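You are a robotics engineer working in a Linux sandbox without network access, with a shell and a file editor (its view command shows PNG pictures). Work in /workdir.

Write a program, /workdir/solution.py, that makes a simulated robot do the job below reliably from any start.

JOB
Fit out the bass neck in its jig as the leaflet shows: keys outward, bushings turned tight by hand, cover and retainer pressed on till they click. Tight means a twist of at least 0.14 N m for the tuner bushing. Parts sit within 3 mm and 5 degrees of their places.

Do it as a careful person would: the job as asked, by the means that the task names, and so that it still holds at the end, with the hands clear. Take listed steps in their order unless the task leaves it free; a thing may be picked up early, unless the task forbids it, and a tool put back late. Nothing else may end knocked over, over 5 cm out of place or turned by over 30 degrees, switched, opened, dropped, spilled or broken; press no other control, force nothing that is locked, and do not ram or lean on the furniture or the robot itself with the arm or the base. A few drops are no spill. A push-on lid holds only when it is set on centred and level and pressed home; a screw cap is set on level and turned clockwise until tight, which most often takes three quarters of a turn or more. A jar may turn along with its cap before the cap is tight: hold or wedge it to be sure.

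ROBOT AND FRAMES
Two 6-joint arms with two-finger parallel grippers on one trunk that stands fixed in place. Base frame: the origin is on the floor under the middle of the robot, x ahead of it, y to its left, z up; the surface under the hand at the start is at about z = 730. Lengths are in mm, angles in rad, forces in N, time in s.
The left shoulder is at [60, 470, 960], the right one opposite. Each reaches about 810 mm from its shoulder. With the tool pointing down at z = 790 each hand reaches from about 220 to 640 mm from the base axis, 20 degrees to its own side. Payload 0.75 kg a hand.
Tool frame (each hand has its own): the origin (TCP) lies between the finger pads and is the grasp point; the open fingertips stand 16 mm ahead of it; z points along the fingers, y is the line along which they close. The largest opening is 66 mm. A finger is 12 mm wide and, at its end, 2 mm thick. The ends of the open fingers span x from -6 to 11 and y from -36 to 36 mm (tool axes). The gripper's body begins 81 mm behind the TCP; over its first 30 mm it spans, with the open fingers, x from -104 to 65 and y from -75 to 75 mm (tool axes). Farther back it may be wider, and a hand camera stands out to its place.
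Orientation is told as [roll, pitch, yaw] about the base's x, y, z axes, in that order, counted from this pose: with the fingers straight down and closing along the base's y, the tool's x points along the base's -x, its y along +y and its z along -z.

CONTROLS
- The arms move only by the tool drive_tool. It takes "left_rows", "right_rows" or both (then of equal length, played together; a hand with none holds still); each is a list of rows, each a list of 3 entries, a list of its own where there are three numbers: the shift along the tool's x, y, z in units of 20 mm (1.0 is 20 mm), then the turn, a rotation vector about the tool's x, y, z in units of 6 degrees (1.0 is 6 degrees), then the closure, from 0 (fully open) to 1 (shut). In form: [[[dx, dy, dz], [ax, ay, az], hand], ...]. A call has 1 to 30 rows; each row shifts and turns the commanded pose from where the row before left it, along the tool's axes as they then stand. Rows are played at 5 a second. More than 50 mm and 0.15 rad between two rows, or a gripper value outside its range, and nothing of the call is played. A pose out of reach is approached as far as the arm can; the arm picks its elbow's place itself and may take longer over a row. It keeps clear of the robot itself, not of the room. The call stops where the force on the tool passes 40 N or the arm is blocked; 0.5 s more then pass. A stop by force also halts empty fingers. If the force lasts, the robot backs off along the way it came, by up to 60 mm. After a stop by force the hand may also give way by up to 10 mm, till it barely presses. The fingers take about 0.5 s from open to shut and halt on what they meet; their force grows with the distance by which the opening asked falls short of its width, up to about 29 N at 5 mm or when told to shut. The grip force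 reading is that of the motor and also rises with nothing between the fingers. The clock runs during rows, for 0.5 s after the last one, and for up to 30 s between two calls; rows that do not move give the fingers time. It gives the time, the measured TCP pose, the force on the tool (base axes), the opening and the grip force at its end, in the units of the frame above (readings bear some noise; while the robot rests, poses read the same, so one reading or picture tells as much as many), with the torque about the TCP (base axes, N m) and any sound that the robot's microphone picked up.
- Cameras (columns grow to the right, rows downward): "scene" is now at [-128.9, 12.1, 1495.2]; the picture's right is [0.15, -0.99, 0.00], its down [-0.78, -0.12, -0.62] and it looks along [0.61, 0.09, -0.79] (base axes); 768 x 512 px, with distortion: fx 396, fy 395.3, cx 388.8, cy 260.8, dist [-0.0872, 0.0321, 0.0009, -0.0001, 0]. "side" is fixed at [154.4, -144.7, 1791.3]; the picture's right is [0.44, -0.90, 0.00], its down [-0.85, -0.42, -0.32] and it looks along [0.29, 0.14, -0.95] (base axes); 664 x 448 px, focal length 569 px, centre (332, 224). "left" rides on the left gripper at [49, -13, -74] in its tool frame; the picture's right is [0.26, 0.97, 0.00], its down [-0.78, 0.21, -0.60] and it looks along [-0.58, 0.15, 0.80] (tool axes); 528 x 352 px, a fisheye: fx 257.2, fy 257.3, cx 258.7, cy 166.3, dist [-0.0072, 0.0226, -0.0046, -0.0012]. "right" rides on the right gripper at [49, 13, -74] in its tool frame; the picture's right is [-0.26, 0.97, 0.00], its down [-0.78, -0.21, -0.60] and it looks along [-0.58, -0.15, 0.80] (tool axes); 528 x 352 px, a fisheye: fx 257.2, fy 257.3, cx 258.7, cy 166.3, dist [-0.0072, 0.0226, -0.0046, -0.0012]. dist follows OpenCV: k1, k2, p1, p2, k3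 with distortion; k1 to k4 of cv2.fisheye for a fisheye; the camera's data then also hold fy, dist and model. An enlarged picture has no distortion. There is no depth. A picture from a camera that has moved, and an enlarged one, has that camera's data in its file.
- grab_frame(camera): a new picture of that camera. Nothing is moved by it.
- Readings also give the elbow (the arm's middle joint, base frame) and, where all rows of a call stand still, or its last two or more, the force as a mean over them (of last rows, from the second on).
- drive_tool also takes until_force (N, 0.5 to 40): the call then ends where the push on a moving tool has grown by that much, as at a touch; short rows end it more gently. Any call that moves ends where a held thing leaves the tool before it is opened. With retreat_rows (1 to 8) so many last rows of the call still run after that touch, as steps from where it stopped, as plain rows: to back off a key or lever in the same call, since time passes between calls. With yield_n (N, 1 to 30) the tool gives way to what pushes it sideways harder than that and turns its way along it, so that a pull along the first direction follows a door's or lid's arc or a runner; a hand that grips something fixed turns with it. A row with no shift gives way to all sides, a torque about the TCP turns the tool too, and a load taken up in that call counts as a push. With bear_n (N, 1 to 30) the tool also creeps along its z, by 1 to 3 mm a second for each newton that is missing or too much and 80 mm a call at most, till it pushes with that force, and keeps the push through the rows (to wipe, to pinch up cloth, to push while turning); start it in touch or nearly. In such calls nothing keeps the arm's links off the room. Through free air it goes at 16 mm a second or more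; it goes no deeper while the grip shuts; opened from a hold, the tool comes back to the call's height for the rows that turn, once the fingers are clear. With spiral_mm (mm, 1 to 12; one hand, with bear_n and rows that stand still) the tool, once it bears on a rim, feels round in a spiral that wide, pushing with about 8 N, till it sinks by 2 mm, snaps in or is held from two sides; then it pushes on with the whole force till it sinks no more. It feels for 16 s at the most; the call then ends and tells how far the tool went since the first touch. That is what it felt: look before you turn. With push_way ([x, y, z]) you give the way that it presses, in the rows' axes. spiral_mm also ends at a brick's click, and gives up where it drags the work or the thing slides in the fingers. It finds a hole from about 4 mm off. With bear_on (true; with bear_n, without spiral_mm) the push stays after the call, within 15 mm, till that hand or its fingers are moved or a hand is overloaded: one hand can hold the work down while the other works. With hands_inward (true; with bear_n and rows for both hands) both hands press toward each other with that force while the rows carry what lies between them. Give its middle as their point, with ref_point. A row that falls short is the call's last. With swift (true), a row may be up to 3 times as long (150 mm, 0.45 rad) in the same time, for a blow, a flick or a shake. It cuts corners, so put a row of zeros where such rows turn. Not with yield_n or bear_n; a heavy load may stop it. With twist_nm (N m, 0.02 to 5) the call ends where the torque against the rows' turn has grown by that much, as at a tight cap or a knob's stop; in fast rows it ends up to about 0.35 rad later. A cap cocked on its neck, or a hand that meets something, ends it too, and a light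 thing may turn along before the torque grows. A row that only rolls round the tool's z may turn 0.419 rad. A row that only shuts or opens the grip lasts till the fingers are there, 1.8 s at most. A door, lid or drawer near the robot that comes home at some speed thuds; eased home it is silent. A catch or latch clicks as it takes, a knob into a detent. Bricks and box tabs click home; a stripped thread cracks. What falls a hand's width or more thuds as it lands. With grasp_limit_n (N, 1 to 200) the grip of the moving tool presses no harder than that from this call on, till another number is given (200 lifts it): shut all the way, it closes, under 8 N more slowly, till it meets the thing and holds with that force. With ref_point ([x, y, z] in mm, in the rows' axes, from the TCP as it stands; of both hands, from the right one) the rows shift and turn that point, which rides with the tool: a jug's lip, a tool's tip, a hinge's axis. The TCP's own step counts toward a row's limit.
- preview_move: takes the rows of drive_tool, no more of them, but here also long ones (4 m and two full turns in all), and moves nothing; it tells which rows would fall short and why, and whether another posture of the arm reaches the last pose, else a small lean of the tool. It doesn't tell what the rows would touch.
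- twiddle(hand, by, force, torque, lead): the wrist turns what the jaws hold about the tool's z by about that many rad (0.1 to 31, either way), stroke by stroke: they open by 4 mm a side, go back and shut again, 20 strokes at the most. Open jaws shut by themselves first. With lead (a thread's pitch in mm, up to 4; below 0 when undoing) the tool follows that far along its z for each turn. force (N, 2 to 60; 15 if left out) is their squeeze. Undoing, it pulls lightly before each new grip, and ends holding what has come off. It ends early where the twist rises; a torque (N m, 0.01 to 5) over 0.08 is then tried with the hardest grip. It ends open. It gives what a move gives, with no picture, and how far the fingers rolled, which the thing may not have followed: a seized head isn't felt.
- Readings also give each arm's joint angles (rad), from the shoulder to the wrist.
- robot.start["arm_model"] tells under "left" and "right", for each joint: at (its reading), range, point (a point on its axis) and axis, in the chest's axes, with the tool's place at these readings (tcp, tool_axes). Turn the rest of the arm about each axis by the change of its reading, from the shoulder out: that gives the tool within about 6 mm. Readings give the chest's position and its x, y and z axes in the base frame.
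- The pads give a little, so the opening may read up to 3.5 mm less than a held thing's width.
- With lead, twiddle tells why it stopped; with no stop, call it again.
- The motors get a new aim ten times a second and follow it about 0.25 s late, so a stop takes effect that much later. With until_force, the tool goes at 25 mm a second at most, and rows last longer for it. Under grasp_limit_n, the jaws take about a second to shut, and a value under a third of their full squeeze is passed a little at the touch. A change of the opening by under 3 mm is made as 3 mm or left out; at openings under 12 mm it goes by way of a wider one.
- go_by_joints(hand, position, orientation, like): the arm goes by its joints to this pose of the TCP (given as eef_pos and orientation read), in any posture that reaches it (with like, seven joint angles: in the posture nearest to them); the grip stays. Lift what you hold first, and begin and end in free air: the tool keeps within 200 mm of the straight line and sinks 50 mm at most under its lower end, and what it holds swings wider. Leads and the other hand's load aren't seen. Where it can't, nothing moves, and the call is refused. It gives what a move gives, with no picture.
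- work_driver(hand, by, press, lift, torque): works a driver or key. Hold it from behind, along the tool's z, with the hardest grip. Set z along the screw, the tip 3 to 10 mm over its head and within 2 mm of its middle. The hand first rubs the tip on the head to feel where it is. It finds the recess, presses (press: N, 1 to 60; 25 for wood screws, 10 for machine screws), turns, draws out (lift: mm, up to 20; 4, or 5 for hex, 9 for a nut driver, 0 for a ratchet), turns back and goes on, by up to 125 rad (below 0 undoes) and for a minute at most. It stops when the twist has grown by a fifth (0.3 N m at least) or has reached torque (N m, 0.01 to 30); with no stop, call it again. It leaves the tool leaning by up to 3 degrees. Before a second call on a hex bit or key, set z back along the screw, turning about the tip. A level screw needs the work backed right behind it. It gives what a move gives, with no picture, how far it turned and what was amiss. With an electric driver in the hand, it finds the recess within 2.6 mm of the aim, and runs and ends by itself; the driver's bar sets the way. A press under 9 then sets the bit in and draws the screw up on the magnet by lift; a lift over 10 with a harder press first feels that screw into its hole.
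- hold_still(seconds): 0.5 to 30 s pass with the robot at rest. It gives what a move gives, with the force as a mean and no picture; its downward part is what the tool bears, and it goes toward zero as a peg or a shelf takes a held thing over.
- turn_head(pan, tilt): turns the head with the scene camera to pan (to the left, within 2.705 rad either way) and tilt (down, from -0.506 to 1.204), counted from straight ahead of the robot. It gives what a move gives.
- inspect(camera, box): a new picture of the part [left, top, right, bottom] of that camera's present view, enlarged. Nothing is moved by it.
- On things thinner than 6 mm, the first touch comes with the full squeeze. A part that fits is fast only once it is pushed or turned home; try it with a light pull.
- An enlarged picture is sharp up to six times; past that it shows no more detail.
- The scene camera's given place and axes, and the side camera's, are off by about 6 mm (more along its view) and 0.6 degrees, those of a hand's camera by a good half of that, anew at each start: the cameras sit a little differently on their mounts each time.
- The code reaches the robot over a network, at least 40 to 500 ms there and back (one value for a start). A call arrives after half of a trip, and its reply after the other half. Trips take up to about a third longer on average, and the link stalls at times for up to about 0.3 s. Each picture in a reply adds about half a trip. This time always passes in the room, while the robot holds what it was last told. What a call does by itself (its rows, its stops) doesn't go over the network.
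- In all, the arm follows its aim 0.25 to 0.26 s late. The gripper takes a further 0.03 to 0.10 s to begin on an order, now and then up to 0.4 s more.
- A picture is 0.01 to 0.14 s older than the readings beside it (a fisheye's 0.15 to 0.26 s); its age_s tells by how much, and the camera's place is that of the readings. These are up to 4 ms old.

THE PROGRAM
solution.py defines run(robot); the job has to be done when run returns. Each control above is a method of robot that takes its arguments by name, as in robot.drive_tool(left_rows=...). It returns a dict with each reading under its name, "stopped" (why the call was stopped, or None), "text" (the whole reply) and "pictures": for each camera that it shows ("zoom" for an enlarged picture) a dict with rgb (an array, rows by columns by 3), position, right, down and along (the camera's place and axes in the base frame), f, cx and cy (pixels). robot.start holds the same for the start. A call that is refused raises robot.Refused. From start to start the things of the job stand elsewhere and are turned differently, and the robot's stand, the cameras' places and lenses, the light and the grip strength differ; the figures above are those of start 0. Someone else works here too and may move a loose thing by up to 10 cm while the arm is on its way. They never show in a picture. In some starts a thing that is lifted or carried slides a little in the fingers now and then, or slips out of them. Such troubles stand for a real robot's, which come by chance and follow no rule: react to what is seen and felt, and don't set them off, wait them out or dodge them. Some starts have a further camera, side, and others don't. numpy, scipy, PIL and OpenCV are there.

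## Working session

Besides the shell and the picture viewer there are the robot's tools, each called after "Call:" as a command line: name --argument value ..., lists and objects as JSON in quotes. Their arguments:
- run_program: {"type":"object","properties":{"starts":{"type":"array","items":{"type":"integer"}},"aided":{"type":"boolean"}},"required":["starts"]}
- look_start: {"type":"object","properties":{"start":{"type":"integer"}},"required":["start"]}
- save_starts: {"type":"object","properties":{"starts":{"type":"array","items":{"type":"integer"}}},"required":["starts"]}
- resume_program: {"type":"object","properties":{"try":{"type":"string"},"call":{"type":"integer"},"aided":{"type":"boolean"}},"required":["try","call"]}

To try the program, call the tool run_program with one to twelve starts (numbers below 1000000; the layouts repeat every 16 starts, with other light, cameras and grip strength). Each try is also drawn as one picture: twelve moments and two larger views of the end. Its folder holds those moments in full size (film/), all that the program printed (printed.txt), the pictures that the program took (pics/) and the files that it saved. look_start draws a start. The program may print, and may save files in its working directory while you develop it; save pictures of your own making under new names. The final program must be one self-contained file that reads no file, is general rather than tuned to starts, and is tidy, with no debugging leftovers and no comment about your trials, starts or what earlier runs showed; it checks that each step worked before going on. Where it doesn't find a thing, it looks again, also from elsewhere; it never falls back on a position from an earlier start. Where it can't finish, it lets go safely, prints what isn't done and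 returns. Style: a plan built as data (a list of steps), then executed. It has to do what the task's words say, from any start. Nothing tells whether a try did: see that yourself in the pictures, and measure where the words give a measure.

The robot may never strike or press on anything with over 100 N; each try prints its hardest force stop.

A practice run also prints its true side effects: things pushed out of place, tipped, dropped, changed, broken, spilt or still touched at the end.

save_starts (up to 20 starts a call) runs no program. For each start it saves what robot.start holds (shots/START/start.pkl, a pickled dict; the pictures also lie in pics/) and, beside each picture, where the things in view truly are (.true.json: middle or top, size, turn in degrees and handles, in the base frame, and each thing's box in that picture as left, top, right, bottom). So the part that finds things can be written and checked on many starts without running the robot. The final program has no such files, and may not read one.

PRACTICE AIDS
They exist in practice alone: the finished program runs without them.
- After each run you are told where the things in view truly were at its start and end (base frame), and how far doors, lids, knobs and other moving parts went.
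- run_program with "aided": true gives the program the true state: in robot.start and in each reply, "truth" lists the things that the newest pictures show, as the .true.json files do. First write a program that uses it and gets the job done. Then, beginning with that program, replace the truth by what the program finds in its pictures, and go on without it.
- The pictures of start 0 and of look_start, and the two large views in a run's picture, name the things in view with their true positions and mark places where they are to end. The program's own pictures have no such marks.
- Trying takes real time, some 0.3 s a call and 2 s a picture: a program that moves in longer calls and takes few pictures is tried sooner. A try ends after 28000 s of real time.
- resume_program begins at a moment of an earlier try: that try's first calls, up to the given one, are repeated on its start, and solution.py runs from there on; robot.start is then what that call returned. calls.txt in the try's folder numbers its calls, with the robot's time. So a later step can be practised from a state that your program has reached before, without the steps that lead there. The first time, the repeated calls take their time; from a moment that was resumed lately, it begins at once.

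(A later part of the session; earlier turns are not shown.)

```bash
cd /workdir; cat src/f_belief.py src/g_arm.py
```

```text
# -------------------------------------------------------------------- belief


class Belief:
    """Poses and errors, six numbers each, that are estimated together by a Kalman filter."""

    def __init__(self):
        self.values, self.slots, self.cov = {}, {}, np.zeros((0, 0))

    def __getitem__(self, key):
        return self.values[key]

    def set(self, key, value, cov):
        if key not in self.slots:
            self.slots[key] = slice(len(self.cov), len(self.cov) + 6)
            self.cov = np.pad(self.cov, (0, 6))
        self.values[key] = np.array(value, float)
        self.fade(key, 0.0, cov)

    def forget(self, key):
        gone = np.r_[self.slots.pop(key)]
        del self.values[key]
        self.cov = np.delete(np.delete(self.cov, gone, 0), gone, 1)
        self.slots = {key: slice(6 * k, 6 * k + 6) for k, key in enumerate(self.slots)}

    def fade(self, key, kept, cov):
        """Keep only a share of what is known about an entry, and add new doubt."""
        slot = self.slots[key]
        self.cov[slot] *= kept
        self.cov[:, slot] *= kept
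        self.cov[slot, slot] += cov

    def matrix(self, slopes):
        H = np.zeros((6, len(self.cov)))
        for key, slope in slopes.items():
            H[:, self.slots[key]] = slope
        return H

    def doubt(self, slopes):
        """The covariance of a twist that depends on the entries by these slopes."""
        H = self.matrix(slopes)
        return H @ self.cov @ H.T

    def learn(self, slopes, information, drive):
        H = self.matrix(slopes)
        gain = self.cov @ H.T @ np.linalg.inv(np.eye(6) + information @ H @ self.cov @ H.T)
        change = gain @ drive
        self.cov = self.cov - gain @ information @ H @ self.cov
        self.cov = (self.cov + self.cov.T) / 2
        for key, slot in self.slots.items():
            value = self.values[key]
            self.values[key] = nudged(value, change[slot]) if value.ndim == 2 else value + change[slot]
# ---------------------------------------------------------------------- arms

STIFFNESS = np.array([205.0, 205.0, 205.0, 150.0, 150.0, 150.0]) * 1000
OPENING, REACH = 66.0, 597.0
LOCAL_DOUBT = spread(0.25, 0.25, 0.08, 0.08)


class Trouble(Exception):
    """A step did not go as planned; lost is a part that is not where it was thought to be."""

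    def __init__(self, message, lost=None):
        super().__init__(message)
        self.lost = lost


def droop(hand, q):
    """How far the aim has to lead each joint to hold it, and how much more to move it."""
    T, axes, origins = chain(hand, q)
    weight = np.zeros(6)
    for mass, centre, n in ((0.8, origins[1:3].mean(0), 2), (0.9, origins[2:4].mean(0), 3),
                            (0.9, apply(T, (-8, 0, -115)), 6)):
        weight[:n] += (np.cross(centre - origins[:n], (0, 0, -9.81e-3 * mass)) * axes[:n]).sum(1)
    sag = np.array([0, -3, 0, 0, 0, 0]) - np.array([0, 2.65, 1.5, 6, 6, 0]) * weight
    friction = np.array([2.2, 10 + 1.2 * abs(weight[1]), 4.5, 2.5, 2.5, 2.5])
    return sag / 1000, friction / 1000


class Arm:
    """One arm. Poses are true ones in the kit's frame; aim is the robot's commanded pose."""

    def __init__(self, robot, hand, belief):
        self.robot, self.hand, self.belief = robot, hand, belief
        self.aim = tool_reading(robot.start, hand)
        self.q = joints_for(hand, self.aim)[0]
        self.trim = np.zeros(6)
        self.load = np.zeros(6)
        self.closure = self.phase = 0.0
        self.held, self.clicks = None, 0
        self.parked = self.synced = False
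        self.start_over(np.eye(4))
        self.read(robot.start)

    def read(self, reply):
        before, self.reply = self.q, reply
        self.q = joints_for(self.hand, tool_reading(reply, self.hand))[0]
        self.width = reply[self.hand + "_gripper_width"]
        self.force = np.array(reply.get(self.hand + "_mean force", reply[self.hand + "_ft_force"]))
        self.moment = np.array(reply[self.hand + "_moment"])
        for sound in re.findall(r"snap|click|pop", "".join(re.findall("heard.*", reply.get("text", "")))):
            self.clicks += -1 if sound == "pop" else 1
        kept = np.exp(-length(self.q - before) / 0.8)
        self.trim *= kept
        self.belief.values[self.hand, "local"] *= kept
        self.belief.fade((self.hand, "local"), kept, (1 - kept ** 2) * LOCAL_DOUBT)

    def start_over(self, base):
        """Take a rough pose of the robot's base; it and the arm's errors are yet to be learnt."""
        hand, A = self.hand, carry(apply(base, shoulder(self.hand)), base[:3, 3])
        self.belief.set((hand, "base"), base, A @ spread(9, 8, 0.15, 0.7) @ A.T)
        self.belief.set((hand, "joints"), np.zeros(6), np.diag([0.018, 0.008, 0.008, 0.055, 0.05, 0.05]) ** 2)
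        self.belief.set((hand, "mount"), mount(hand), spread(3.5, 3.5, 0.45, 0.45))
        self.belief.set((hand, "local"), np.zeros(6), LOCAL_DOUBT)
        self.oriented = False

    @property
    def base(self):
        return self.belief[self.hand, "base"]

    def heading(self, point):
        out = point - apply(self.base, shoulder(self.hand))
        return np.arctan2(out[1], out[0])

    def place_of(self, q):
        T = self.base @ chain(self.hand, q + self.belief[self.hand, "joints"])[0]
        return nudged(T, self.belief[self.hand, "local"])

    @property
    def tool(self):
        return self.place_of(self.q)

    def joints(self, T):
        """The joint readings at which the tool is truly at T."""
        q, stretch = joints_for(self.hand, inv(self.base) @ nudged(T, -self.belief[self.hand, "local"]))
        if stretch > REACH + 8:
            raise Trouble("a place is out of reach")
        return q - self.belief[self.hand, "joints"]

    def strain(self, T):
        """How awkward these tool poses are for the arm: 0 for easy, inf for out of reach."""
        T = inv(self.base) @ T
        q, stretch = joints_for(self.hand, T)
        q, room = q - self.belief[self.hand, "joints"], elbow_room(self.hand, T)
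        slack = np.minimum(q - JOINT_LOW, JOINT_HIGH - q).min(-1)
        cost = (np.maximum(0, 0.25 / (1 - (stretch / 606) ** 2) - 0.55) + (np.maximum(0, 0.35 - slack) / 0.35) ** 2
                + (np.maximum(0, 45 - room) / 25) ** 2 + 0.03 * q[..., 5] ** 2
                + (0.05 + (np.maximum(0, 0.6 - q[..., 4]) / 0.2) ** 2) * q[..., 3] ** 2)
        return np.where((stretch < REACH - 2) & (slack > 0) & (room > 15), cost, np.inf)

    def slopes(self, point):
        """How the tool's twist about a point depends on the entries of the belief."""
        base, hand = self.base, self.hand
        by_joints = jacobian(hand, self.q + self.belief[hand, "joints"], apply(inv(base), point))
        return {(hand, "base"): carry(base[:3, 3], point), (hand, "joints"): both(base[:3, :3]) @ by_joints,
                (hand, "local"): carry(self.tool[:3, 3], point)}

    def lead(self, q, way, wrench=0.0):
        """The aim that takes the joints to q from the given sides, exerting a wrench at the tool."""
        sag, friction = droop(self.hand, q)
        J = both(self.base[:3, :3]) @ jacobian(self.hand, q, chain(self.hand, q)[0][:3, 3])
        return chain(self.hand, q + sag + way * friction + self.trim + J.T @ (self.load + wrench) / STIFFNESS)[0]

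    def rows_to(self, aims):
        rows = []
        for aim in aims:
            step = inv(self.aim) @ aim
            shift, turn = step[:3, 3], rotvec(step[:3, :3])
            n = int(max(length(shift) / 49, length(turn) / 0.148)) + 1
            rows += [[(rot(-turn * k / n) @ shift / n / 20).tolist(), (turn / n / (6 * DEG)).tolist(), self.closure]
                     for k in range(n)]
            self.aim = aim
        return rows

    def play(self, aims, **options):
        """Play the rows through these aims; True if a stop that was asked for ended them."""
        rows = self.rows_to(aims)
        for k in range(0, len(rows), 30):
            self.read(self.robot.drive_tool(**{self.hand + "_rows": rows[k:k + 30]}, **options))
            why = self.reply["stopped"] or next((key for key in self.reply if "out of reach" in key), None)
            if why:
                self.aim, self.synced = tool_reading(self.reply, self.hand), False
                if "asked" not in why:
                    raise Trouble(why)
                self.aim = shifted(chain(self.hand, self.q + droop(self.hand, self.q)[0])[0], -3 * Z)
                return True
        return False

    def follow(self, path, wrench=0.0, width=None, **options):
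        """Go through these joint angles, one a row, and ease the joints.
        With a width, the fingers are set to it first, and the wrench ends with the path."""
        ways = np.clip(np.diff([self.q, *path], axis=0) / 0.001, -1, 1)
        aims = [self.lead(q, way, wrench) for q, way in zip(path, ways)]
        if width is not None:
            self.closure, wrench = float(np.clip(1 - width / OPENING, 0, 1)), 0.0
            aims.insert(0, self.aim)
        return self.play(aims + [aims[-1], self.lead(path[-1], 0.0, wrench)], **options)

    def line(self, T, step, start=None):
        """The joint angles along a straight move, with so many millimetres to a row."""
        start = self.tool if start is None else start
        twist = gap(start, T)
        n = int(max(length(twist[:3]) / step, length(twist[3:]) / min(0.12, step / 150))) + 1
        return [self.joints(nudged(start, k / n * twist)) for k in range(1, n + 1)]

    def raised(self, T, height, pull=0.0):
        """The joint angles for T lifted by a height and drawn in by a pull, or more where the arm is too short."""
        T = shifted(T, height * Z)
        out = apply(T, -HAND * Z) - apply(self.base, shoulder(self.hand))
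        pull = max(pull, (length(out) - REACH + 10) * (height > 0))
        q = self.joints(shifted(T, -unit(out) * pull))
        return np.clip(q, JOINT_LOW, JOINT_HIGH) if height > 0 or pull else q

    def paced(self, corners, step):
        """Joint angles, one a row, along a way through these, with a gentle start and end."""
        dense = np.vstack([np.linspace(a, b, 8, endpoint=False) for a, b in zip(corners, corners[1:])] + [corners[-1]])
        poses = [chain(self.hand, q)[0] for q in dense]
        rows = np.cumsum([0] + [max(length(twist[:3]) / step, length(twist[3:]) / min(0.135, step / 200)) + 1e-6
                                for twist in map(gap, poses, poses[1:])])
        counts = np.arange(1, int(rows[-1]) + 4)
        marks = np.cumsum(np.minimum(2.6, np.minimum(counts, counts[::-1])))
        return np.array([np.interp(marks / marks[-1] * rows[-1], rows, angles) for angles in dense.T]).T

    def move(self, T, step=15.0, **options):
        """Go straight to T, aiming a little past it in height because the joints stop short."""
        past = np.clip((T[2, 3] - self.tool[2, 3]) / 8, -1.0, 1.0)
        self.follow(self.line(shifted(T, past * Z), step), **options)

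    def settle(self, T, tolerance=0.7, tries=5, point=(0, 0, 0)):
        """Get a point of the tool to its place at T, by short runs from above that unstick the joints."""
        q = self.joints(T)
        inward = unit((apply(self.base, shoulder(self.hand)) - T[:3, 3]) * (1, 1, 0))
        back = self.joints(shifted(T, 5 * inward + 4 * np.cross(Z, inward) + 8 * Z))
        for n in range(tries + 1):
            miss = apply(T, point) - apply(self.tool, point)
            if n == tries or (length(miss * (1, 1, 0.5)) < tolerance and length(gap(self.tool, T)[3:]) < 0.02):
                return length(miss[:2])
            self.follow([back + (q - back) * share for share in (0, 0.35, 0.7, 1)])
            self.trim += np.clip(q - self.q, -0.01, 0.01) / (n + 1.7)

    def stir(self, T, radius, wrench):
        """Spiral out from T and back in the level plane while exerting a wrench."""
        self.phase += 2.4
        shares = (0.4, 0.6, 0.8, 1, 1, 1, 0.8, 0.6, 0.4, 0.2, 0)
        self.follow([self.joints(shifted(T, radius * share * rz(self.phase + 1.3 * k) @ X))
                     for k, share in enumerate(shares)], wrench)

    def wiggle(self, T, radius, wrench):
        """Go to and fro across T in the level plane, on ever new lines, while exerting a wrench."""
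        self.phase += 0.7
        tips = [radius * rz(self.phase + 2.75 * k) @ X for k in range(7)] + [np.zeros(3)]
        self.follow([self.joints(shifted(T, tip)) for tip in np.repeat(tips, 2, 0)], wrench)

    def grip(self, width, force=200):
        """Open or close the fingers where the arm stands."""
        self.closure = float(np.clip(1 - width / OPENING, 0, 1))
        self.play([self.aim] * (3 if width else 5), grasp_limit_n=force)

    def jump(self, T):
        """Go by the joints to T, which also makes the commanded pose known exactly."""
        aim = self.lead(self.joints(T), 0.0)
        angles = Rotation.from_matrix(aim[:3, :3] @ DOWN).as_euler("xyz")
        self.read(self.robot.go_by_joints(hand=self.hand, position=aim[:3, 3].tolist(), orientation=angles.tolist()))
        self.aim, self.synced = aim, True
```

```bash
cd /workdir; cat src/h_cell.py
```

```text
# ------------------------------------------------------------ the workplace

PARKING = {"left": tool_at((300, 600, 950), 0.3), "right": tool_at((300, -640, 950), -0.3)}
LANDMARKS = {"left": np.array([JIG_X - 60, 270, 20]), "right": np.array([JIG_X, -270, 16])}
# Ways to cross the table: at least so high, and drawn in so far toward the shoulder.
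DETOURS = ((-50, 0), (70, 0), (100, 0), (100, 70), (140, 0), (140, 70), (140, 140), (200, 0), (200, 70), (200, 140), (280, 0), (280, 100))
# The least share of its edges by which a thing is recognised.
FAINTEST = {"neck": 0.55, "tuner": 0.34, "washer": 0.4, "bushing": 0.4, "nut": 0.4, "cover": 0.4, "retainer": 0.3}
LEEWAY = 3.5
ASTRAY = spread(2.2, 1.5, 0.2, 0.4)
STANCES = ((130, 0, 0), (100, 30, 10), (80, -60, 0), (70, -30, 40), (70, 60, 35), (70, 90, -10), (80, -90, 20))


def fingers_at(width, sort=""):
    """Each finger's shape with its pose in the tool's frame."""
    return [(SHAPES[sort + "finger"], at(0, width / 2, 0)), (SHAPES[sort + "thumb"], at(0, -width / 2, 0))]


def hand_at(width):
    return fingers_at(width, "padded ") + [(SHAPES["palm"], np.eye(4))]


def backed(tool, height):
    """A tool's pose raised in the way that keeps a part midway between its fingers."""
    return shifted(tool, height * unit(Z - tool[:3, 1] * tool[2, 1]))


def room_between(one, T, two, U, cap):
    """About how far apart two shapes are at these poses, if less than cap."""
    if length(apply(T, one.middle) - apply(U, two.middle)) > one.radius + two.radius + cap:
        return cap
    relative = inv(U) @ T
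    cap = two.clearance(apply(relative, one.corners), cap).min()
    return one.clearance(apply(inv(relative), two.corners), cap).min()


class Thing:
    """Something whose pose the belief holds: in the kit's frame, or in that of the hand that has it."""

    def __init__(self, kind, belief, T, cov):
        self.kind, self.shape, self.belief = kind, SHAPES[kind], belief
        self.fitted = self.sure = False
        self.put(T, cov)

    def put(self, T, cov, holder=None):
        self.holder = holder
        self.belief.set(self, T, cov)

    @property
    def T(self):
        return self.holder.tool @ self.belief[self] if self.holder else self.belief[self]

    @property
    def centre(self):
        return apply(self.T, self.shape.middle)


class Cell:
    """The robot with what it knows of the kit."""

    def __init__(self, robot):
        self.robot, self.belief = robot, Belief()
        self.arms = {hand: Arm(robot, hand, self.belief) for hand in SIDE}
        self.kit = Thing("kit", self.belief, np.eye(4), spread(0.03, 0.03, 0.01, 0.01))
        self.things, self.kit_place, self.grips_tried = [self.kit], None, []

    @property
    def clicks(self):
        """How many parts have been heard to click in, and not to pop out again."""
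        return sum(arm.clicks for arm in self.arms.values())

    def parts(self, kind, fitted=False):
        return [thing for thing in self.things if thing.kind == kind and thing.fitted == fitted]

    def room(self, tool, width, own=None, carried=False, cap=25.0):
        """How near a hand comes to anything but its own part, which it may be carrying."""
        movers = hand_at(width) + ([(own.shape, self.belief[own])] if carried else [])
        for thing in self.things:
            if thing is not own:
                T = thing.T
                for shape, place in movers:
                    cap = room_between(shape, tool @ place, thing.shape, T, cap)
        return cap

    def leeway(self, tool, width, part):
        """The most room that the fingers can have on their way round a part, with the opening and the shift for it."""
        best, sideways = (-np.inf,), unit(np.cross(tool[:3, 1], Z))
        for aside, more in itertools.product((0, 1.5, -1.5), (20, 15, 10, 7)):
            opening = min(OPENING, width + more)
            room = self.room(shifted(backed(tool, 4), aside * sideways), opening, part, cap=LEEWAY) - 0.4 * abs(aside)
            best = max(best, (room, opening, aside * sideways), key=lambda option: option[0])
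            if room >= LEEWAY:
                break
        return best

    def clearance(self, points, own, cap):
        """How far each of these points, which lie close together, is from all but one thing, if less than cap."""
        return np.min([thing.shape.clearance(apply(inv(thing.T), points), cap) for thing in self.things
                       if thing is not own and length(thing.centre - points[0]) < thing.shape.radius + 70], 0)

    def roomy(self, places, part):
        """The poses of those level places that have room for a part."""
        probes = np.vstack([ring(circle(r, n=16), h) for r in (1.0, 12.0, 24.0) for h in (8.0, 25.0)])
        return [at(*place) for place in places if self.clearance(probes + place, part, 8.0).min() > 6]

    def travel(self, arm, T, step=45.0):
        """Take a hand to T by the lowest way that is clear, after the other has made room."""
        for other in self.arms.values():
            if other is not arm and not other.parked:
                self.park(other)
        self.cross(arm, T, step)
        arm.parked = False

    def park(self, arm):
        if self.kit_place is not None:
            self.cross(arm, arm.base @ PARKING[arm.hand])
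        arm.jump(arm.base @ PARKING[arm.hand])
        arm.parked = True

    def park_both(self):
        for arm in self.arms.values():
            if not arm.parked:
                self.park(arm)

    def allow_drift(self, size):
        """The mat and what is fitted may have crept by about so many millimetres."""
        for arm in self.arms.values():
            self.belief.fade((arm.hand, "base"), 1.0, about(np.zeros(3), arm.base, np.array([1, 1, 0.1, 0, 0, 0.1]) * size))
        for thing in self.things:
            if thing.fitted:
                self.belief.fade(thing, 1.0, spread(0.15, 0.1, 0.02, 0.03))

    def cross(self, arm, T, step=45.0):
        def room(tool):
            return self.room(tool, arm.width, arm.held, bool(arm.held))

        ends = [arm.tool, T]
        least = [room(end) - 1.0 for end in ends]
        rises = [next((h for h in range(0, 60, 8) if room(shifted(end, h * Z)) > 14), 60) for end in ends]
        near = length(gap(*ends) * (1, 1, 0, 100, 100, 100)) < 8
        best = (-np.inf, None)
        for level, pull in DETOURS:
            first, last = [arm.raised(end, max(rise * (not near), level - end[2, 3])) for end, rise in zip(ends, rises)]
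            inner = [arm.raised(arm.place_of(first + share * (last - first)), 0.0, pull) for share in (0.25, 0.75) if pull]
            corners, spare = [arm.q, first, *inner, last, arm.joints(T)], np.inf
            for tool in map(arm.place_of, arm.paced(corners, 20.0)):
                need = min([20.0] + [start + 0.15 * length(tool[:3, 3] - end[:3, 3]) for start, end in zip(least, ends)])
                spare = min(spare, room(tool) - need, elbow_room(arm.hand, inv(arm.base) @ tool) - 12)
                if spare < best[0] + 0.5:
                    break
            else:
                best = (spare, corners)
            if spare >= 0:
                break
        arm.follow(arm.paced(best[1], step))
        if not arm.synced:
            arm.jump(T)

    def easiest(self, arms, poses_for, fits):
        """The arm and pose that cost least, of those that pass a test; poses_for gives an arm's poses and costs."""
        options = []
        for arm in arms:
            poses, costs = poses_for(arm)
            options += [(cost, arm, T) for T, cost in zip(poses, costs + arm.strain(poses) + arm.parked) if cost < np.inf]
        for _, arm, T in sorted(options, key=lambda option: option[0]):
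            if fits(T):
                return arm, T
        raise Trouble("a place is out of reach")

    def vantage(self, target, distance=60.0, swing=0.0, tilt=-10.0, arms=None, lowest=0.0):
        """An arm and a clear pose from which its camera looks at a point, if possible swung and tilted so."""
        def poses_for(arm):
            grid = np.array(list(itertools.product(range(-90, 91, 15), range(-30, 56, 5), (0, 30, 70))))
            poses = [tool_at(target, arm.heading(target) + a * DEG, b * DEG) @ at(20 + 0.4 * (distance + c), 0, -distance - c)
                     for a, b, c in grid]
            return np.array(poses), (((grid - (swing, tilt, 0)) / (30, 15, 25)) ** 2).sum(1)

        return self.easiest(arms or self.arms.values(), poses_for,
                            lambda T: self.room(shifted(T, -lowest * Z), OPENING) > 18)

    def hand_view(self, arm, target, size):
        """A picture from a hand's camera: so many pixels round a target, enlarged, or with no size, all."""
        if size is None:
            reply = self.robot.grab_frame(camera=arm.hand)
        else:
            whole = View(self.robot.start["pictures"][arm.hand])
            whole.T = arm.tool @ self.belief[arm.hand, "mount"]
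            middle = np.clip(whole.project(target), size / 2, whole.size - size / 2)
            box = np.r_[middle - size / 2, middle + size / 2].round().astype(int)
            reply = self.robot.inspect(camera=arm.hand, box=box.tolist())
        return self.placed(View(next(iter(reply["pictures"].values()))), arm)

    def placed(self, view, arm):
        nominal = chain(arm.hand, arm.q)[0] @ mount(arm.hand)
        view.arm, view.turn = arm, pose(nominal[:3, :3].T @ view.T[:3, :3])
        self.aim_view(view)
        return view

    def aim_view(self, view):
        """Give a hand's picture its best known pose and blank out the fingers."""
        arm = view.arm
        view.T = arm.tool @ self.belief[arm.hand, "mount"] @ view.turn
        view.blind[:] = 0
        for shape, place in fingers_at(arm.width):
            for _, _, corners in shape.solids:
                view.blank(apply(arm.tool @ place, corners))

    def seen_slopes(self, view, thing):
        """How the place at which a view shows a thing depends on the entries of the belief."""
        arm, point = view.arm, thing.T[:3, 3]
        slopes = {thing: both(thing.holder.tool[:3, :3]) if thing.holder else np.eye(6),
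                  (arm.hand, "mount"): -carry(view.eye, point) @ both(arm.tool[:3, :3])}
        for mover, sign in ((arm, -1), (thing.holder, 1)):
            for key, slope in (mover.slopes(point) if mover else {}).items():
                slopes[key] = slopes.get(key, 0) + sign * slope
        return slopes

    def measure(self, view, thing, least, slide=None, shape=None, slider=None):
        """Look for a thing where it is expected, and learn from it. If it fits badly there, look as far off
        as it, or another entry of the belief, may have slid."""
        slopes, prior, slider = self.seen_slopes(view, thing), thing.T, slider or thing
        cov = self.belief.doubt(slopes) + spread(0.03, 0.03, 0.01, 0.01)
        others = [(other.shape, other.T) for other in self.things if other is not thing]
        fit = match(view, shape or thing.shape, prior, cov, others)
        if slide is not None and fit.score < 0.85 and (slider is thing or fit.span > 350):
            wider = cov + slopes[slider] @ slide @ slopes[slider].T
            other = match(view, thing.shape, prior, wider, others)
            if other.score > (max(least, fit.score + 0.07) if slider is thing else max(0.72, fit.score + 0.12)):
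                fit, cov = other, wider
                self.belief.fade(slider, 1.0, slide)
        fit.found = fit.score > least and fit.span > 120
        if fit.found:
            ray, error = np.r_[fit.T[:3, 3] - view.eye, 0, 0, 0], 0.15 / thing.shape.radius
            trust = np.linalg.inv(np.eye(6) + fit.information @ (np.outer(ray, ray) + np.diag([0, 0, 0, 9, 9, 1])) * error ** 2)
            drive = (fit.information + np.linalg.inv(3 * cov)) @ gap(prior, fit.T)
            self.belief.learn(slopes, trust @ fit.information, trust @ drive)
            self.aim_view(view)
        return fit

    def bearings(self, arm, target, size=220, but=None):
        """Take a picture toward a point and learn from the fixed things in it where the hand is."""
        view = self.hand_view(arm, target, size)
        doubt = ASTRAY
        for thing in self.things:
            near = thing.kind == "tuner" and thing.fitted and length((thing.T[:3, 3] - target)[:2]) < 20
            if (near or thing.kind in ("kit", "neck")) and thing is not but:
                fit = self.measure(view, thing, 0.55, None if near else doubt, slider=(arm.hand, "local"))
                doubt = None if fit.score > 0.75 and fit.span > 350 else doubt
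        return view

    def look(self, arm, target, part, slide=None, size=220):
        """Whether a picture toward a point shows the part."""
        view = self.bearings(arm, target, size, part)
        return self.measure(view, part, FAINTEST[part.kind], slide).found

    def face(self, target, *stance, arms=None):
        """Take a hand to a vantage on a point."""
        arm, T = self.vantage(target, *stance, arms=arms)
        arm.closure = 0.0
        self.travel(arm, T)
        return arm

    def visit(self, target, *stance, arms=None, size=220):
        return self.bearings(self.face(target, *stance, arms=arms), target, size)

    def measure_fingers(self, arm):
        """Learn from the open fingers how the camera sits on the hand."""
        shape = joined(fingers_at(arm.width))
        view = self.hand_view(arm, apply(arm.tool, (2, 0, 0)), 264)
        view.T, view.blind[:] = self.belief[arm.hand, "mount"] @ view.turn, 0
        slopes = {(arm.hand, "mount"): -carry(view.eye, np.zeros(3))}
        cov = self.belief.doubt(slopes)
        fit = max((refine([view], shape, at(*shift), np.eye(4), cov, blurs=(8.0, 4.0, 2.0, 1.0))
                   for shift in itertools.product((-3.5, 0, 3.5), repeat=3)), key=lambda fit: fit.score)
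        self.belief.learn(slopes, fit.information, (fit.information + np.linalg.inv(cov)) @ gap(np.eye(4), fit.T))

    def orient(self, arm):
        """Learn an arm's errors by looking at the jig and the neck from many sides."""
        scene = joined([(thing.shape, thing.T) for thing in self.things if thing.kind in ("kit", "neck")])
        target, found = LANDMARKS[arm.hand], []
        arm.start_over(inv(self.kit_place))
        arm.grip(OPENING)
        self.measure_fingers(arm)
        for stance in STANCES:
            self.face(target, *stance, arms=[arm])
            view = self.hand_view(arm, target, None if sum(found) < 2 else 340)
            found.append(self.measure(view, self.kit, 0.55, shape=scene).found)
            if found.count(False) > 2:
                raise Trouble(f"the {arm.hand} hand's camera does not make out the jig")
        arm.oriented = True
```

```bash
cd /workdir; cat src/i_plan.py
```

```text
# ------------------------------------------------------------------ regrasping

TIP = np.array([3.7, 0.0, 16.0])
TURNS = np.arange(24) * 15 * DEG
# The cost of a grip that is better avoided by moving the part first.
POOR = 3.0


def across(turns):
    return [np.array([np.cos(a), np.sin(a), 0.0]) for a in turns]


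class Pinch:
    """Two faces to hold a part by: their middle, the line across them, and how far the tips pass.
    With corner, it is the tips' lowest corner that passes; steep limits the tool's slant."""

    def __init__(self, point, axis, width, depth, cost=0.0, corner=False, steep=False):
        self.point, self.axis, self.width = np.array(point, float), axis, width
        self.depth, self.cost, self.corner, self.steep = depth, cost, corner, steep

    def turned(self, S):
        return Pinch(apply(S, self.point), apply(S, self.axis), self.width, self.depth, self.cost)

    def tools(self):
        """The tool poses, in the part's frame, that make this pinch."""
        first = unit(np.cross(self.axis, np.cross(self.axis, Z if abs(self.axis[2]) < 0.9 else X)))
        for angle in np.arange(72) * 5 * DEG:
            z = rot(angle * self.axis) @ first
            R = np.c_[np.cross(self.axis, z), self.axis, z]
            if self.corner:
                down = R.T @ Z * np.sign(z[2])
                contact = TIP + np.clip(down[0] / 0.2, -1, 1) * (3.6 * X + down * down[0]) - self.depth * down
            else:
                contact = TIP - self.depth * Z
            if not self.steep or abs(z[2]) > 0.85:
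                yield pose(R, self.point - R @ contact)


def resting(shape, up):
    """The pose of a shape that rests on the plane z = 0 with this direction of its own upward."""
    up = unit(np.array(up, float))
    R = rot(unit(np.cross(up, Z) + 1e-9 * X) * angle_between(up, Z))
    return pose(R, -(R @ shape.middle) * (1, 1, 0) - Z * (shape.corners @ up).min())


class Kind:
    """How parts of one kind lie and can be held. Stands are the upward directions with which they can be set down,
    leans those from which they fall on to a stand, and lies those in which they may be found.
    They look the same after 1/folds of a turn, and may be let fall by drop. A squeeze of more than touch
    may shoot them out of the fingers unless they sit well in them."""

    def __init__(self, name, count, stands, lies, pinches, leans=(), folds=1, drop=0.0, touch=200):
        self.shape, self.count, self.stands, self.lies, self.leans = SHAPES[name], count, stands, lies, leans
        self.pinches, self.folds, self.drop, self.touch = pinches, folds, drop, touch

    def rests(self, ups):
        """The poses, turned all round, in which a part rests at the origin with these directions upward."""
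        return [at(0, 0, 0, turn) @ resting(self.shape, up) for up in ups
                for turn in (TURNS[:len(TURNS) // self.folds] if abs(up[2]) == 1 else TURNS)]

    def grips(self):
        """All tool poses round the part at which only the pads touch it, with their pinches."""
        grips = [(G, pinch) for pinch in self.pinches for G in pinch.tools()
                 if all(room_between(shape, G @ place, self.shape, np.eye(4), 1.0) > 0
                        for shape, place in hand_at(pinch.width + 1.5 + 30 * abs(pinch.axis[2])))]
        turns = [at(0, 0, 0, 2 * np.pi * k / self.folds) for k in range(self.folds)]
        return (np.array([S @ G for S in turns for G, _ in grips]),
                [pinch.turned(S) for S in turns for _, pinch in grips])


KINDS = {
    "neck": Kind("neck", 1, [], [Z], [Pinch((0, NECK_BALANCE, 17), side * ry(roll * DEG) @ X, 50.8, 8, abs(roll) / 5)
                                      for side in (1, -1) for roll in (0, 4, 8, -4, -8)]),
    "tuner": Kind("tuner", 5, [Z], [Z, (0.11, 0.92, -0.37), (-0.21, -0.95, -0.22), (-0.2, -0.98, 0), (0.14, 0.99, 0),
                                    (0.99, 0, -0.11), (-0.61, 0, -0.79)],
                  [Pinch((0, 0, height), axis, 9.2, depth, cost) for axis in across(TURNS)
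                   for height, depth, cost in ((33, 8, 0), (29, 4, 1.2), (48, 4, 2))],
                  leans=[(0, 0.37, 0.93), (0, -0.37, 0.93), (0.37, 0, 0.93)]),
    "washer": Kind("washer", 5, [Z], [Z], [Pinch((0, 0, 1), Y, 21.5, 3.5, 0, True), Pinch((0, 0, 1), Y, 21.5, 0.8, 1, True)],
                   folds=24, drop=3.5, touch=6),
    "bushing": Kind("bushing", 5, [Z, Y, X], [Z, -Z, Y, (0, 0.95, 0.32)],
                    [Pinch((0, 0, 13.6), Y, 18.9, 2.0, 0, True), Pinch((0, 0, 13.6), X, 21.5, 3.5, 1.0),
                     Pinch((0, 0, 2), X, 11.8, 8.0, 1.5)], folds=6),
    "nut": Kind("nut", 1, [Z, Y], [Z, -Z, Y],
                [Pinch((0, 0, 7), Y, 5, 1.5, 0, True), Pinch((12, 0, 7), Y, 5, 1.5, 1.0, True),
                 Pinch((-12, 0, 7), Y, 5, 1.5, 1.0, True), Pinch((0, 0, 5.5), X, 45.3, 2, 0.3, True),
                 Pinch((0, 1, 4.5), X, 45.3, 0, 1.5), Pinch((0, -1, 4.5), X, 45.3, 0, 1.5),
                 Pinch((0, 3.5, 5.5), X, 45.3, 2, 0.8, steep=True), Pinch((0, -3.5, 5.5), X, 45.3, 2, 0.8, steep=True)],
                leans=[(0, 0.26, 0.97), (0, 0.87, -0.5)], folds=2, drop=1.0, touch=10),
    "cover": Kind("cover", 1, [Z, (0.95, 0, 0.3), (-0.95, 0, 0.3)],
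                  [Z, -Z, (0.83, 0.13, 0.54), (-0.83, 0.13, 0.54), (0.65, 0, 0.76), (-0.65, 0, 0.76), (0.99, 0.16, 0), (-0.99, 0.16, 0)],
                  [Pinch((0, 0, 8.4), side * axis, width, depth, cost, True) for side in (1, -1)
                   for axis, width, depth, cost in ((Y, 30.8, 2.7, 0), (Y, 30.8, 1.4, 0.9), (X, 18.3, 4.5, POOR))],
                  drop=2.5, touch=10),
    "retainer": Kind("retainer", 1, [Z, X], [Z, -Z, X, (0.88, 0, 0.47)], [Pinch((0, 0, 14.3), Y, 16, 3.0, 0, True)],
                     folds=24, drop=1.0, touch=10),
}
PALM_CORNERS = np.vstack([np.c_[corners, np.ones(8)] for _, _, corners in SHAPES["palm"].solids])


def tip_corners(width):
    return np.array([[x, y, TIP[2]] for x in (-1.5, 8.9) for y in (-width / 2, width / 2)])


class Carry:
    """One hand takes a part by a grip and sets it down at a pose, which may be its final one."""

    def __init__(self, arm, grip, pinch, goal, final, poor):
        self.arm, self.grip, self.pinch, self.goal, self.final, self.poor = arm, grip, pinch, goal, final, poor


class Planner:
    """Finds the cheapest chain of carries that brings a part to one of its goals."""

    def __init__(self, cell, part):
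        self.cell, self.part, self.kind = cell, part, KINDS[part.kind]
        self.grips, self.pinches = self.kind.grips
        self.arms = list(cell.arms.values())
        self.extra = np.array([pinch.cost for pinch in self.pinches])
        self.tips = np.array([apply(G, tip_corners(pinch.width)) for G, pinch in zip(self.grips, self.pinches)])

    def heights(self, points, floor):
        """How far points are above a level floor, or with none given, from whatever stands there."""
        if floor is not None:
            return points[..., 2] - floor
        return self.cell.clearance(points.reshape(-1, 3), self.part, 0.0).reshape(points.shape[:2])

    def costs(self, T, floor=None):
        """For each hand and grip, how awkward it is to take the part at T, and to leave it there."""
        slant = np.arccos(np.clip(-self.grips[:, :3, 2] @ T[2, :3], -1, 1))
        low = (T[2] @ self.grips @ PALM_CORNERS.T).min(1)
        upright = np.flatnonzero((slant < 62 * DEG) & (low > (TABLE_Z if floor is None else -1)))
        costs = np.full((2, 2, len(self.grips)), np.inf, np.float32)
        if len(upright):
            tools, tips = T @ self.grips[upright], apply(T, self.tips[upright])
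            awkward = 1 + (slant / (40 * DEG)) ** 2 + np.clip(1 - low / 10, 0, 1) + self.extra
            plain = [awkward[upright] + arm.strain(tools) for arm in self.arms]
            for table, rise in zip(costs, (0.0, self.kind.drop)):
                table[:, upright] = np.where(self.heights(tips + rise * Z, floor).min(1) > -0.3, plain, np.inf)
        return costs.reshape(2, -1)

    def crowding(self, T, index, leaving):
        """The cost of what stands near a grip that takes or leaves the part at T."""
        index %= len(self.grips)
        tool, width, drop = T @ self.grips[index], self.pinches[index].width, self.kind.drop * leaving
        if min(self.cell.room(shifted(tool, drop * Z), opening, self.part, cap=1.0) for opening in (width, width + 4)) < -0.4:
            return np.inf
        room = self.cell.room(shifted(tool, 8 * Z), width + 10, self.part, cap=7.0)
        cost = np.inf if room < 0.5 else (1 - room / 7) ** 2 * 2
        if leaving or cost == np.inf:
            return cost
        cramped = self.cell.room(shifted(tool, 1.5 * Z), width + 8, self.part, cap=1.0) < 0
        return cost + POOR * cramped + 0.6 * (LEEWAY - self.cell.leeway(tool, width, self.part)[0])

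    def spots(self):
        """Places where the part may be set down on its way, each with the height of the floor round it."""
        places = [(x, y, z) for x, z in ((JIG_X, POCKET_Z), (66, 0), (0, 0)) for y in range(-300, 101, 40) if z == 0 or y > -140]
        pegs = [T for T in WASHER_PEGS if self.part.kind == "washer"
                and all(length(other.centre - T[:3, 3]) > 20 for other in self.cell.parts("washer") if other is not self.part)]
        return [(T, T[2, 3]) for T in self.cell.roomy(places, self.part)] + [(T, 0.0) for T in pegs]

    def plan(self, goals):
        """The first carry of the best chain, if there is one. Ever more ways to set the part down are tried as needed."""
        part, kind, count = self.part, self.kind, len(self.grips)
        places = [part.T, *goals]
        table = [self.costs(T) for T in places]
        for tool in self.cell.grips_tried:
            apart = np.linalg.norm((part.T @ self.grips - tool) * (20, 20, 20, 1), axis=(1, 2))
            table[0][0] += 2.5 * np.tile(apart < 16, 2)
        for costs in table[1:]:
            costs[1] += 10 * np.tile(self.extra >= POOR, 2)
        cost, chain = self.search(places, np.array(table), len(goals), 1, 1)
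        for ups, bearable in ((kind.stands, 7), (kind.leans if part.T[2, 2] < 0.9 else [], 7), (kind.lies[1:], 40)):
            if cost > bearable and ups:
                for (spot, floor), rest in itertools.product(self.spots(), kind.rests(ups)):
                    places.append(spot @ rest)
                    table.append(self.costs(places[-1], floor))
                longer = self.search(places, np.array(table), len(goals), 2, 5)
                cost, chain = longer if longer[0] + (ups is kind.stands) < cost else (cost, chain)
        if chain is None:
            return None
        (_, taken), (place, left) = chain[:2]
        grip, pinch = self.grips[taken % count], self.pinches[taken % count]
        return Carry(self.arms[taken // count], grip, pinch, places[place] @ self.grips[left % count] @ inv(grip),
                     place <= len(goals), pinch.cost + self.crowding(part.T, taken, False) >= POOR)

    def search(self, places, table, goals, fewest, most):
        """The cost and the (place, grip) pairs of the cheapest of the shortest chains of carries.
        What stands around is checked as needed."""
        take, leave = table.transpose(1, 0, 2)
        alike, checked = np.arange(take.shape[1]).reshape(2, self.kind.folds, -1), set()
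        for _ in range(400):
            to_go = [np.where((np.arange(len(places)) - 1) % len(places) < goals, 0, np.inf)]
            held = []
            while len(held) < fewest or to_go[-1][0] == np.inf:
                ends = np.flatnonzero(np.isfinite(to_go[-1]))
                if len(held) == most or not len(ends):
                    return np.inf, None
                best = (leave[ends] + to_go[-1][ends, None]).min(0)[alike].min(1, keepdims=True)
                held.append(np.broadcast_to(best, alike.shape).ravel())
                useful = np.flatnonzero(np.isfinite(held[-1]))
                to_go.append((take[:, useful] + held[-1][useful]).min(1, initial=np.inf))
            chain, place = [], 0
            for holding, rest in zip(held[::-1], to_go[-2::-1]):
                grip = np.argmin(take[place] + holding)
                hand, _, k = np.unravel_index(grip, alike.shape)
                same = alike[hand, :, k]
                end, fold = divmod(np.argmin(leave[:, same] + rest[:, None]), len(same))
                chain += [(place, grip), (end, same[fold])]
                place = end
            fresh = {(k % 2, *pair) for k, pair in enumerate(chain)} - checked
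            if not fresh:
                return to_go[-1][0], chain
            for leaving, place, grip in fresh:
                (take, leave)[leaving][place, grip] += self.crowding(places[place], grip, leaving)
            checked |= fresh
        return np.inf, None
```

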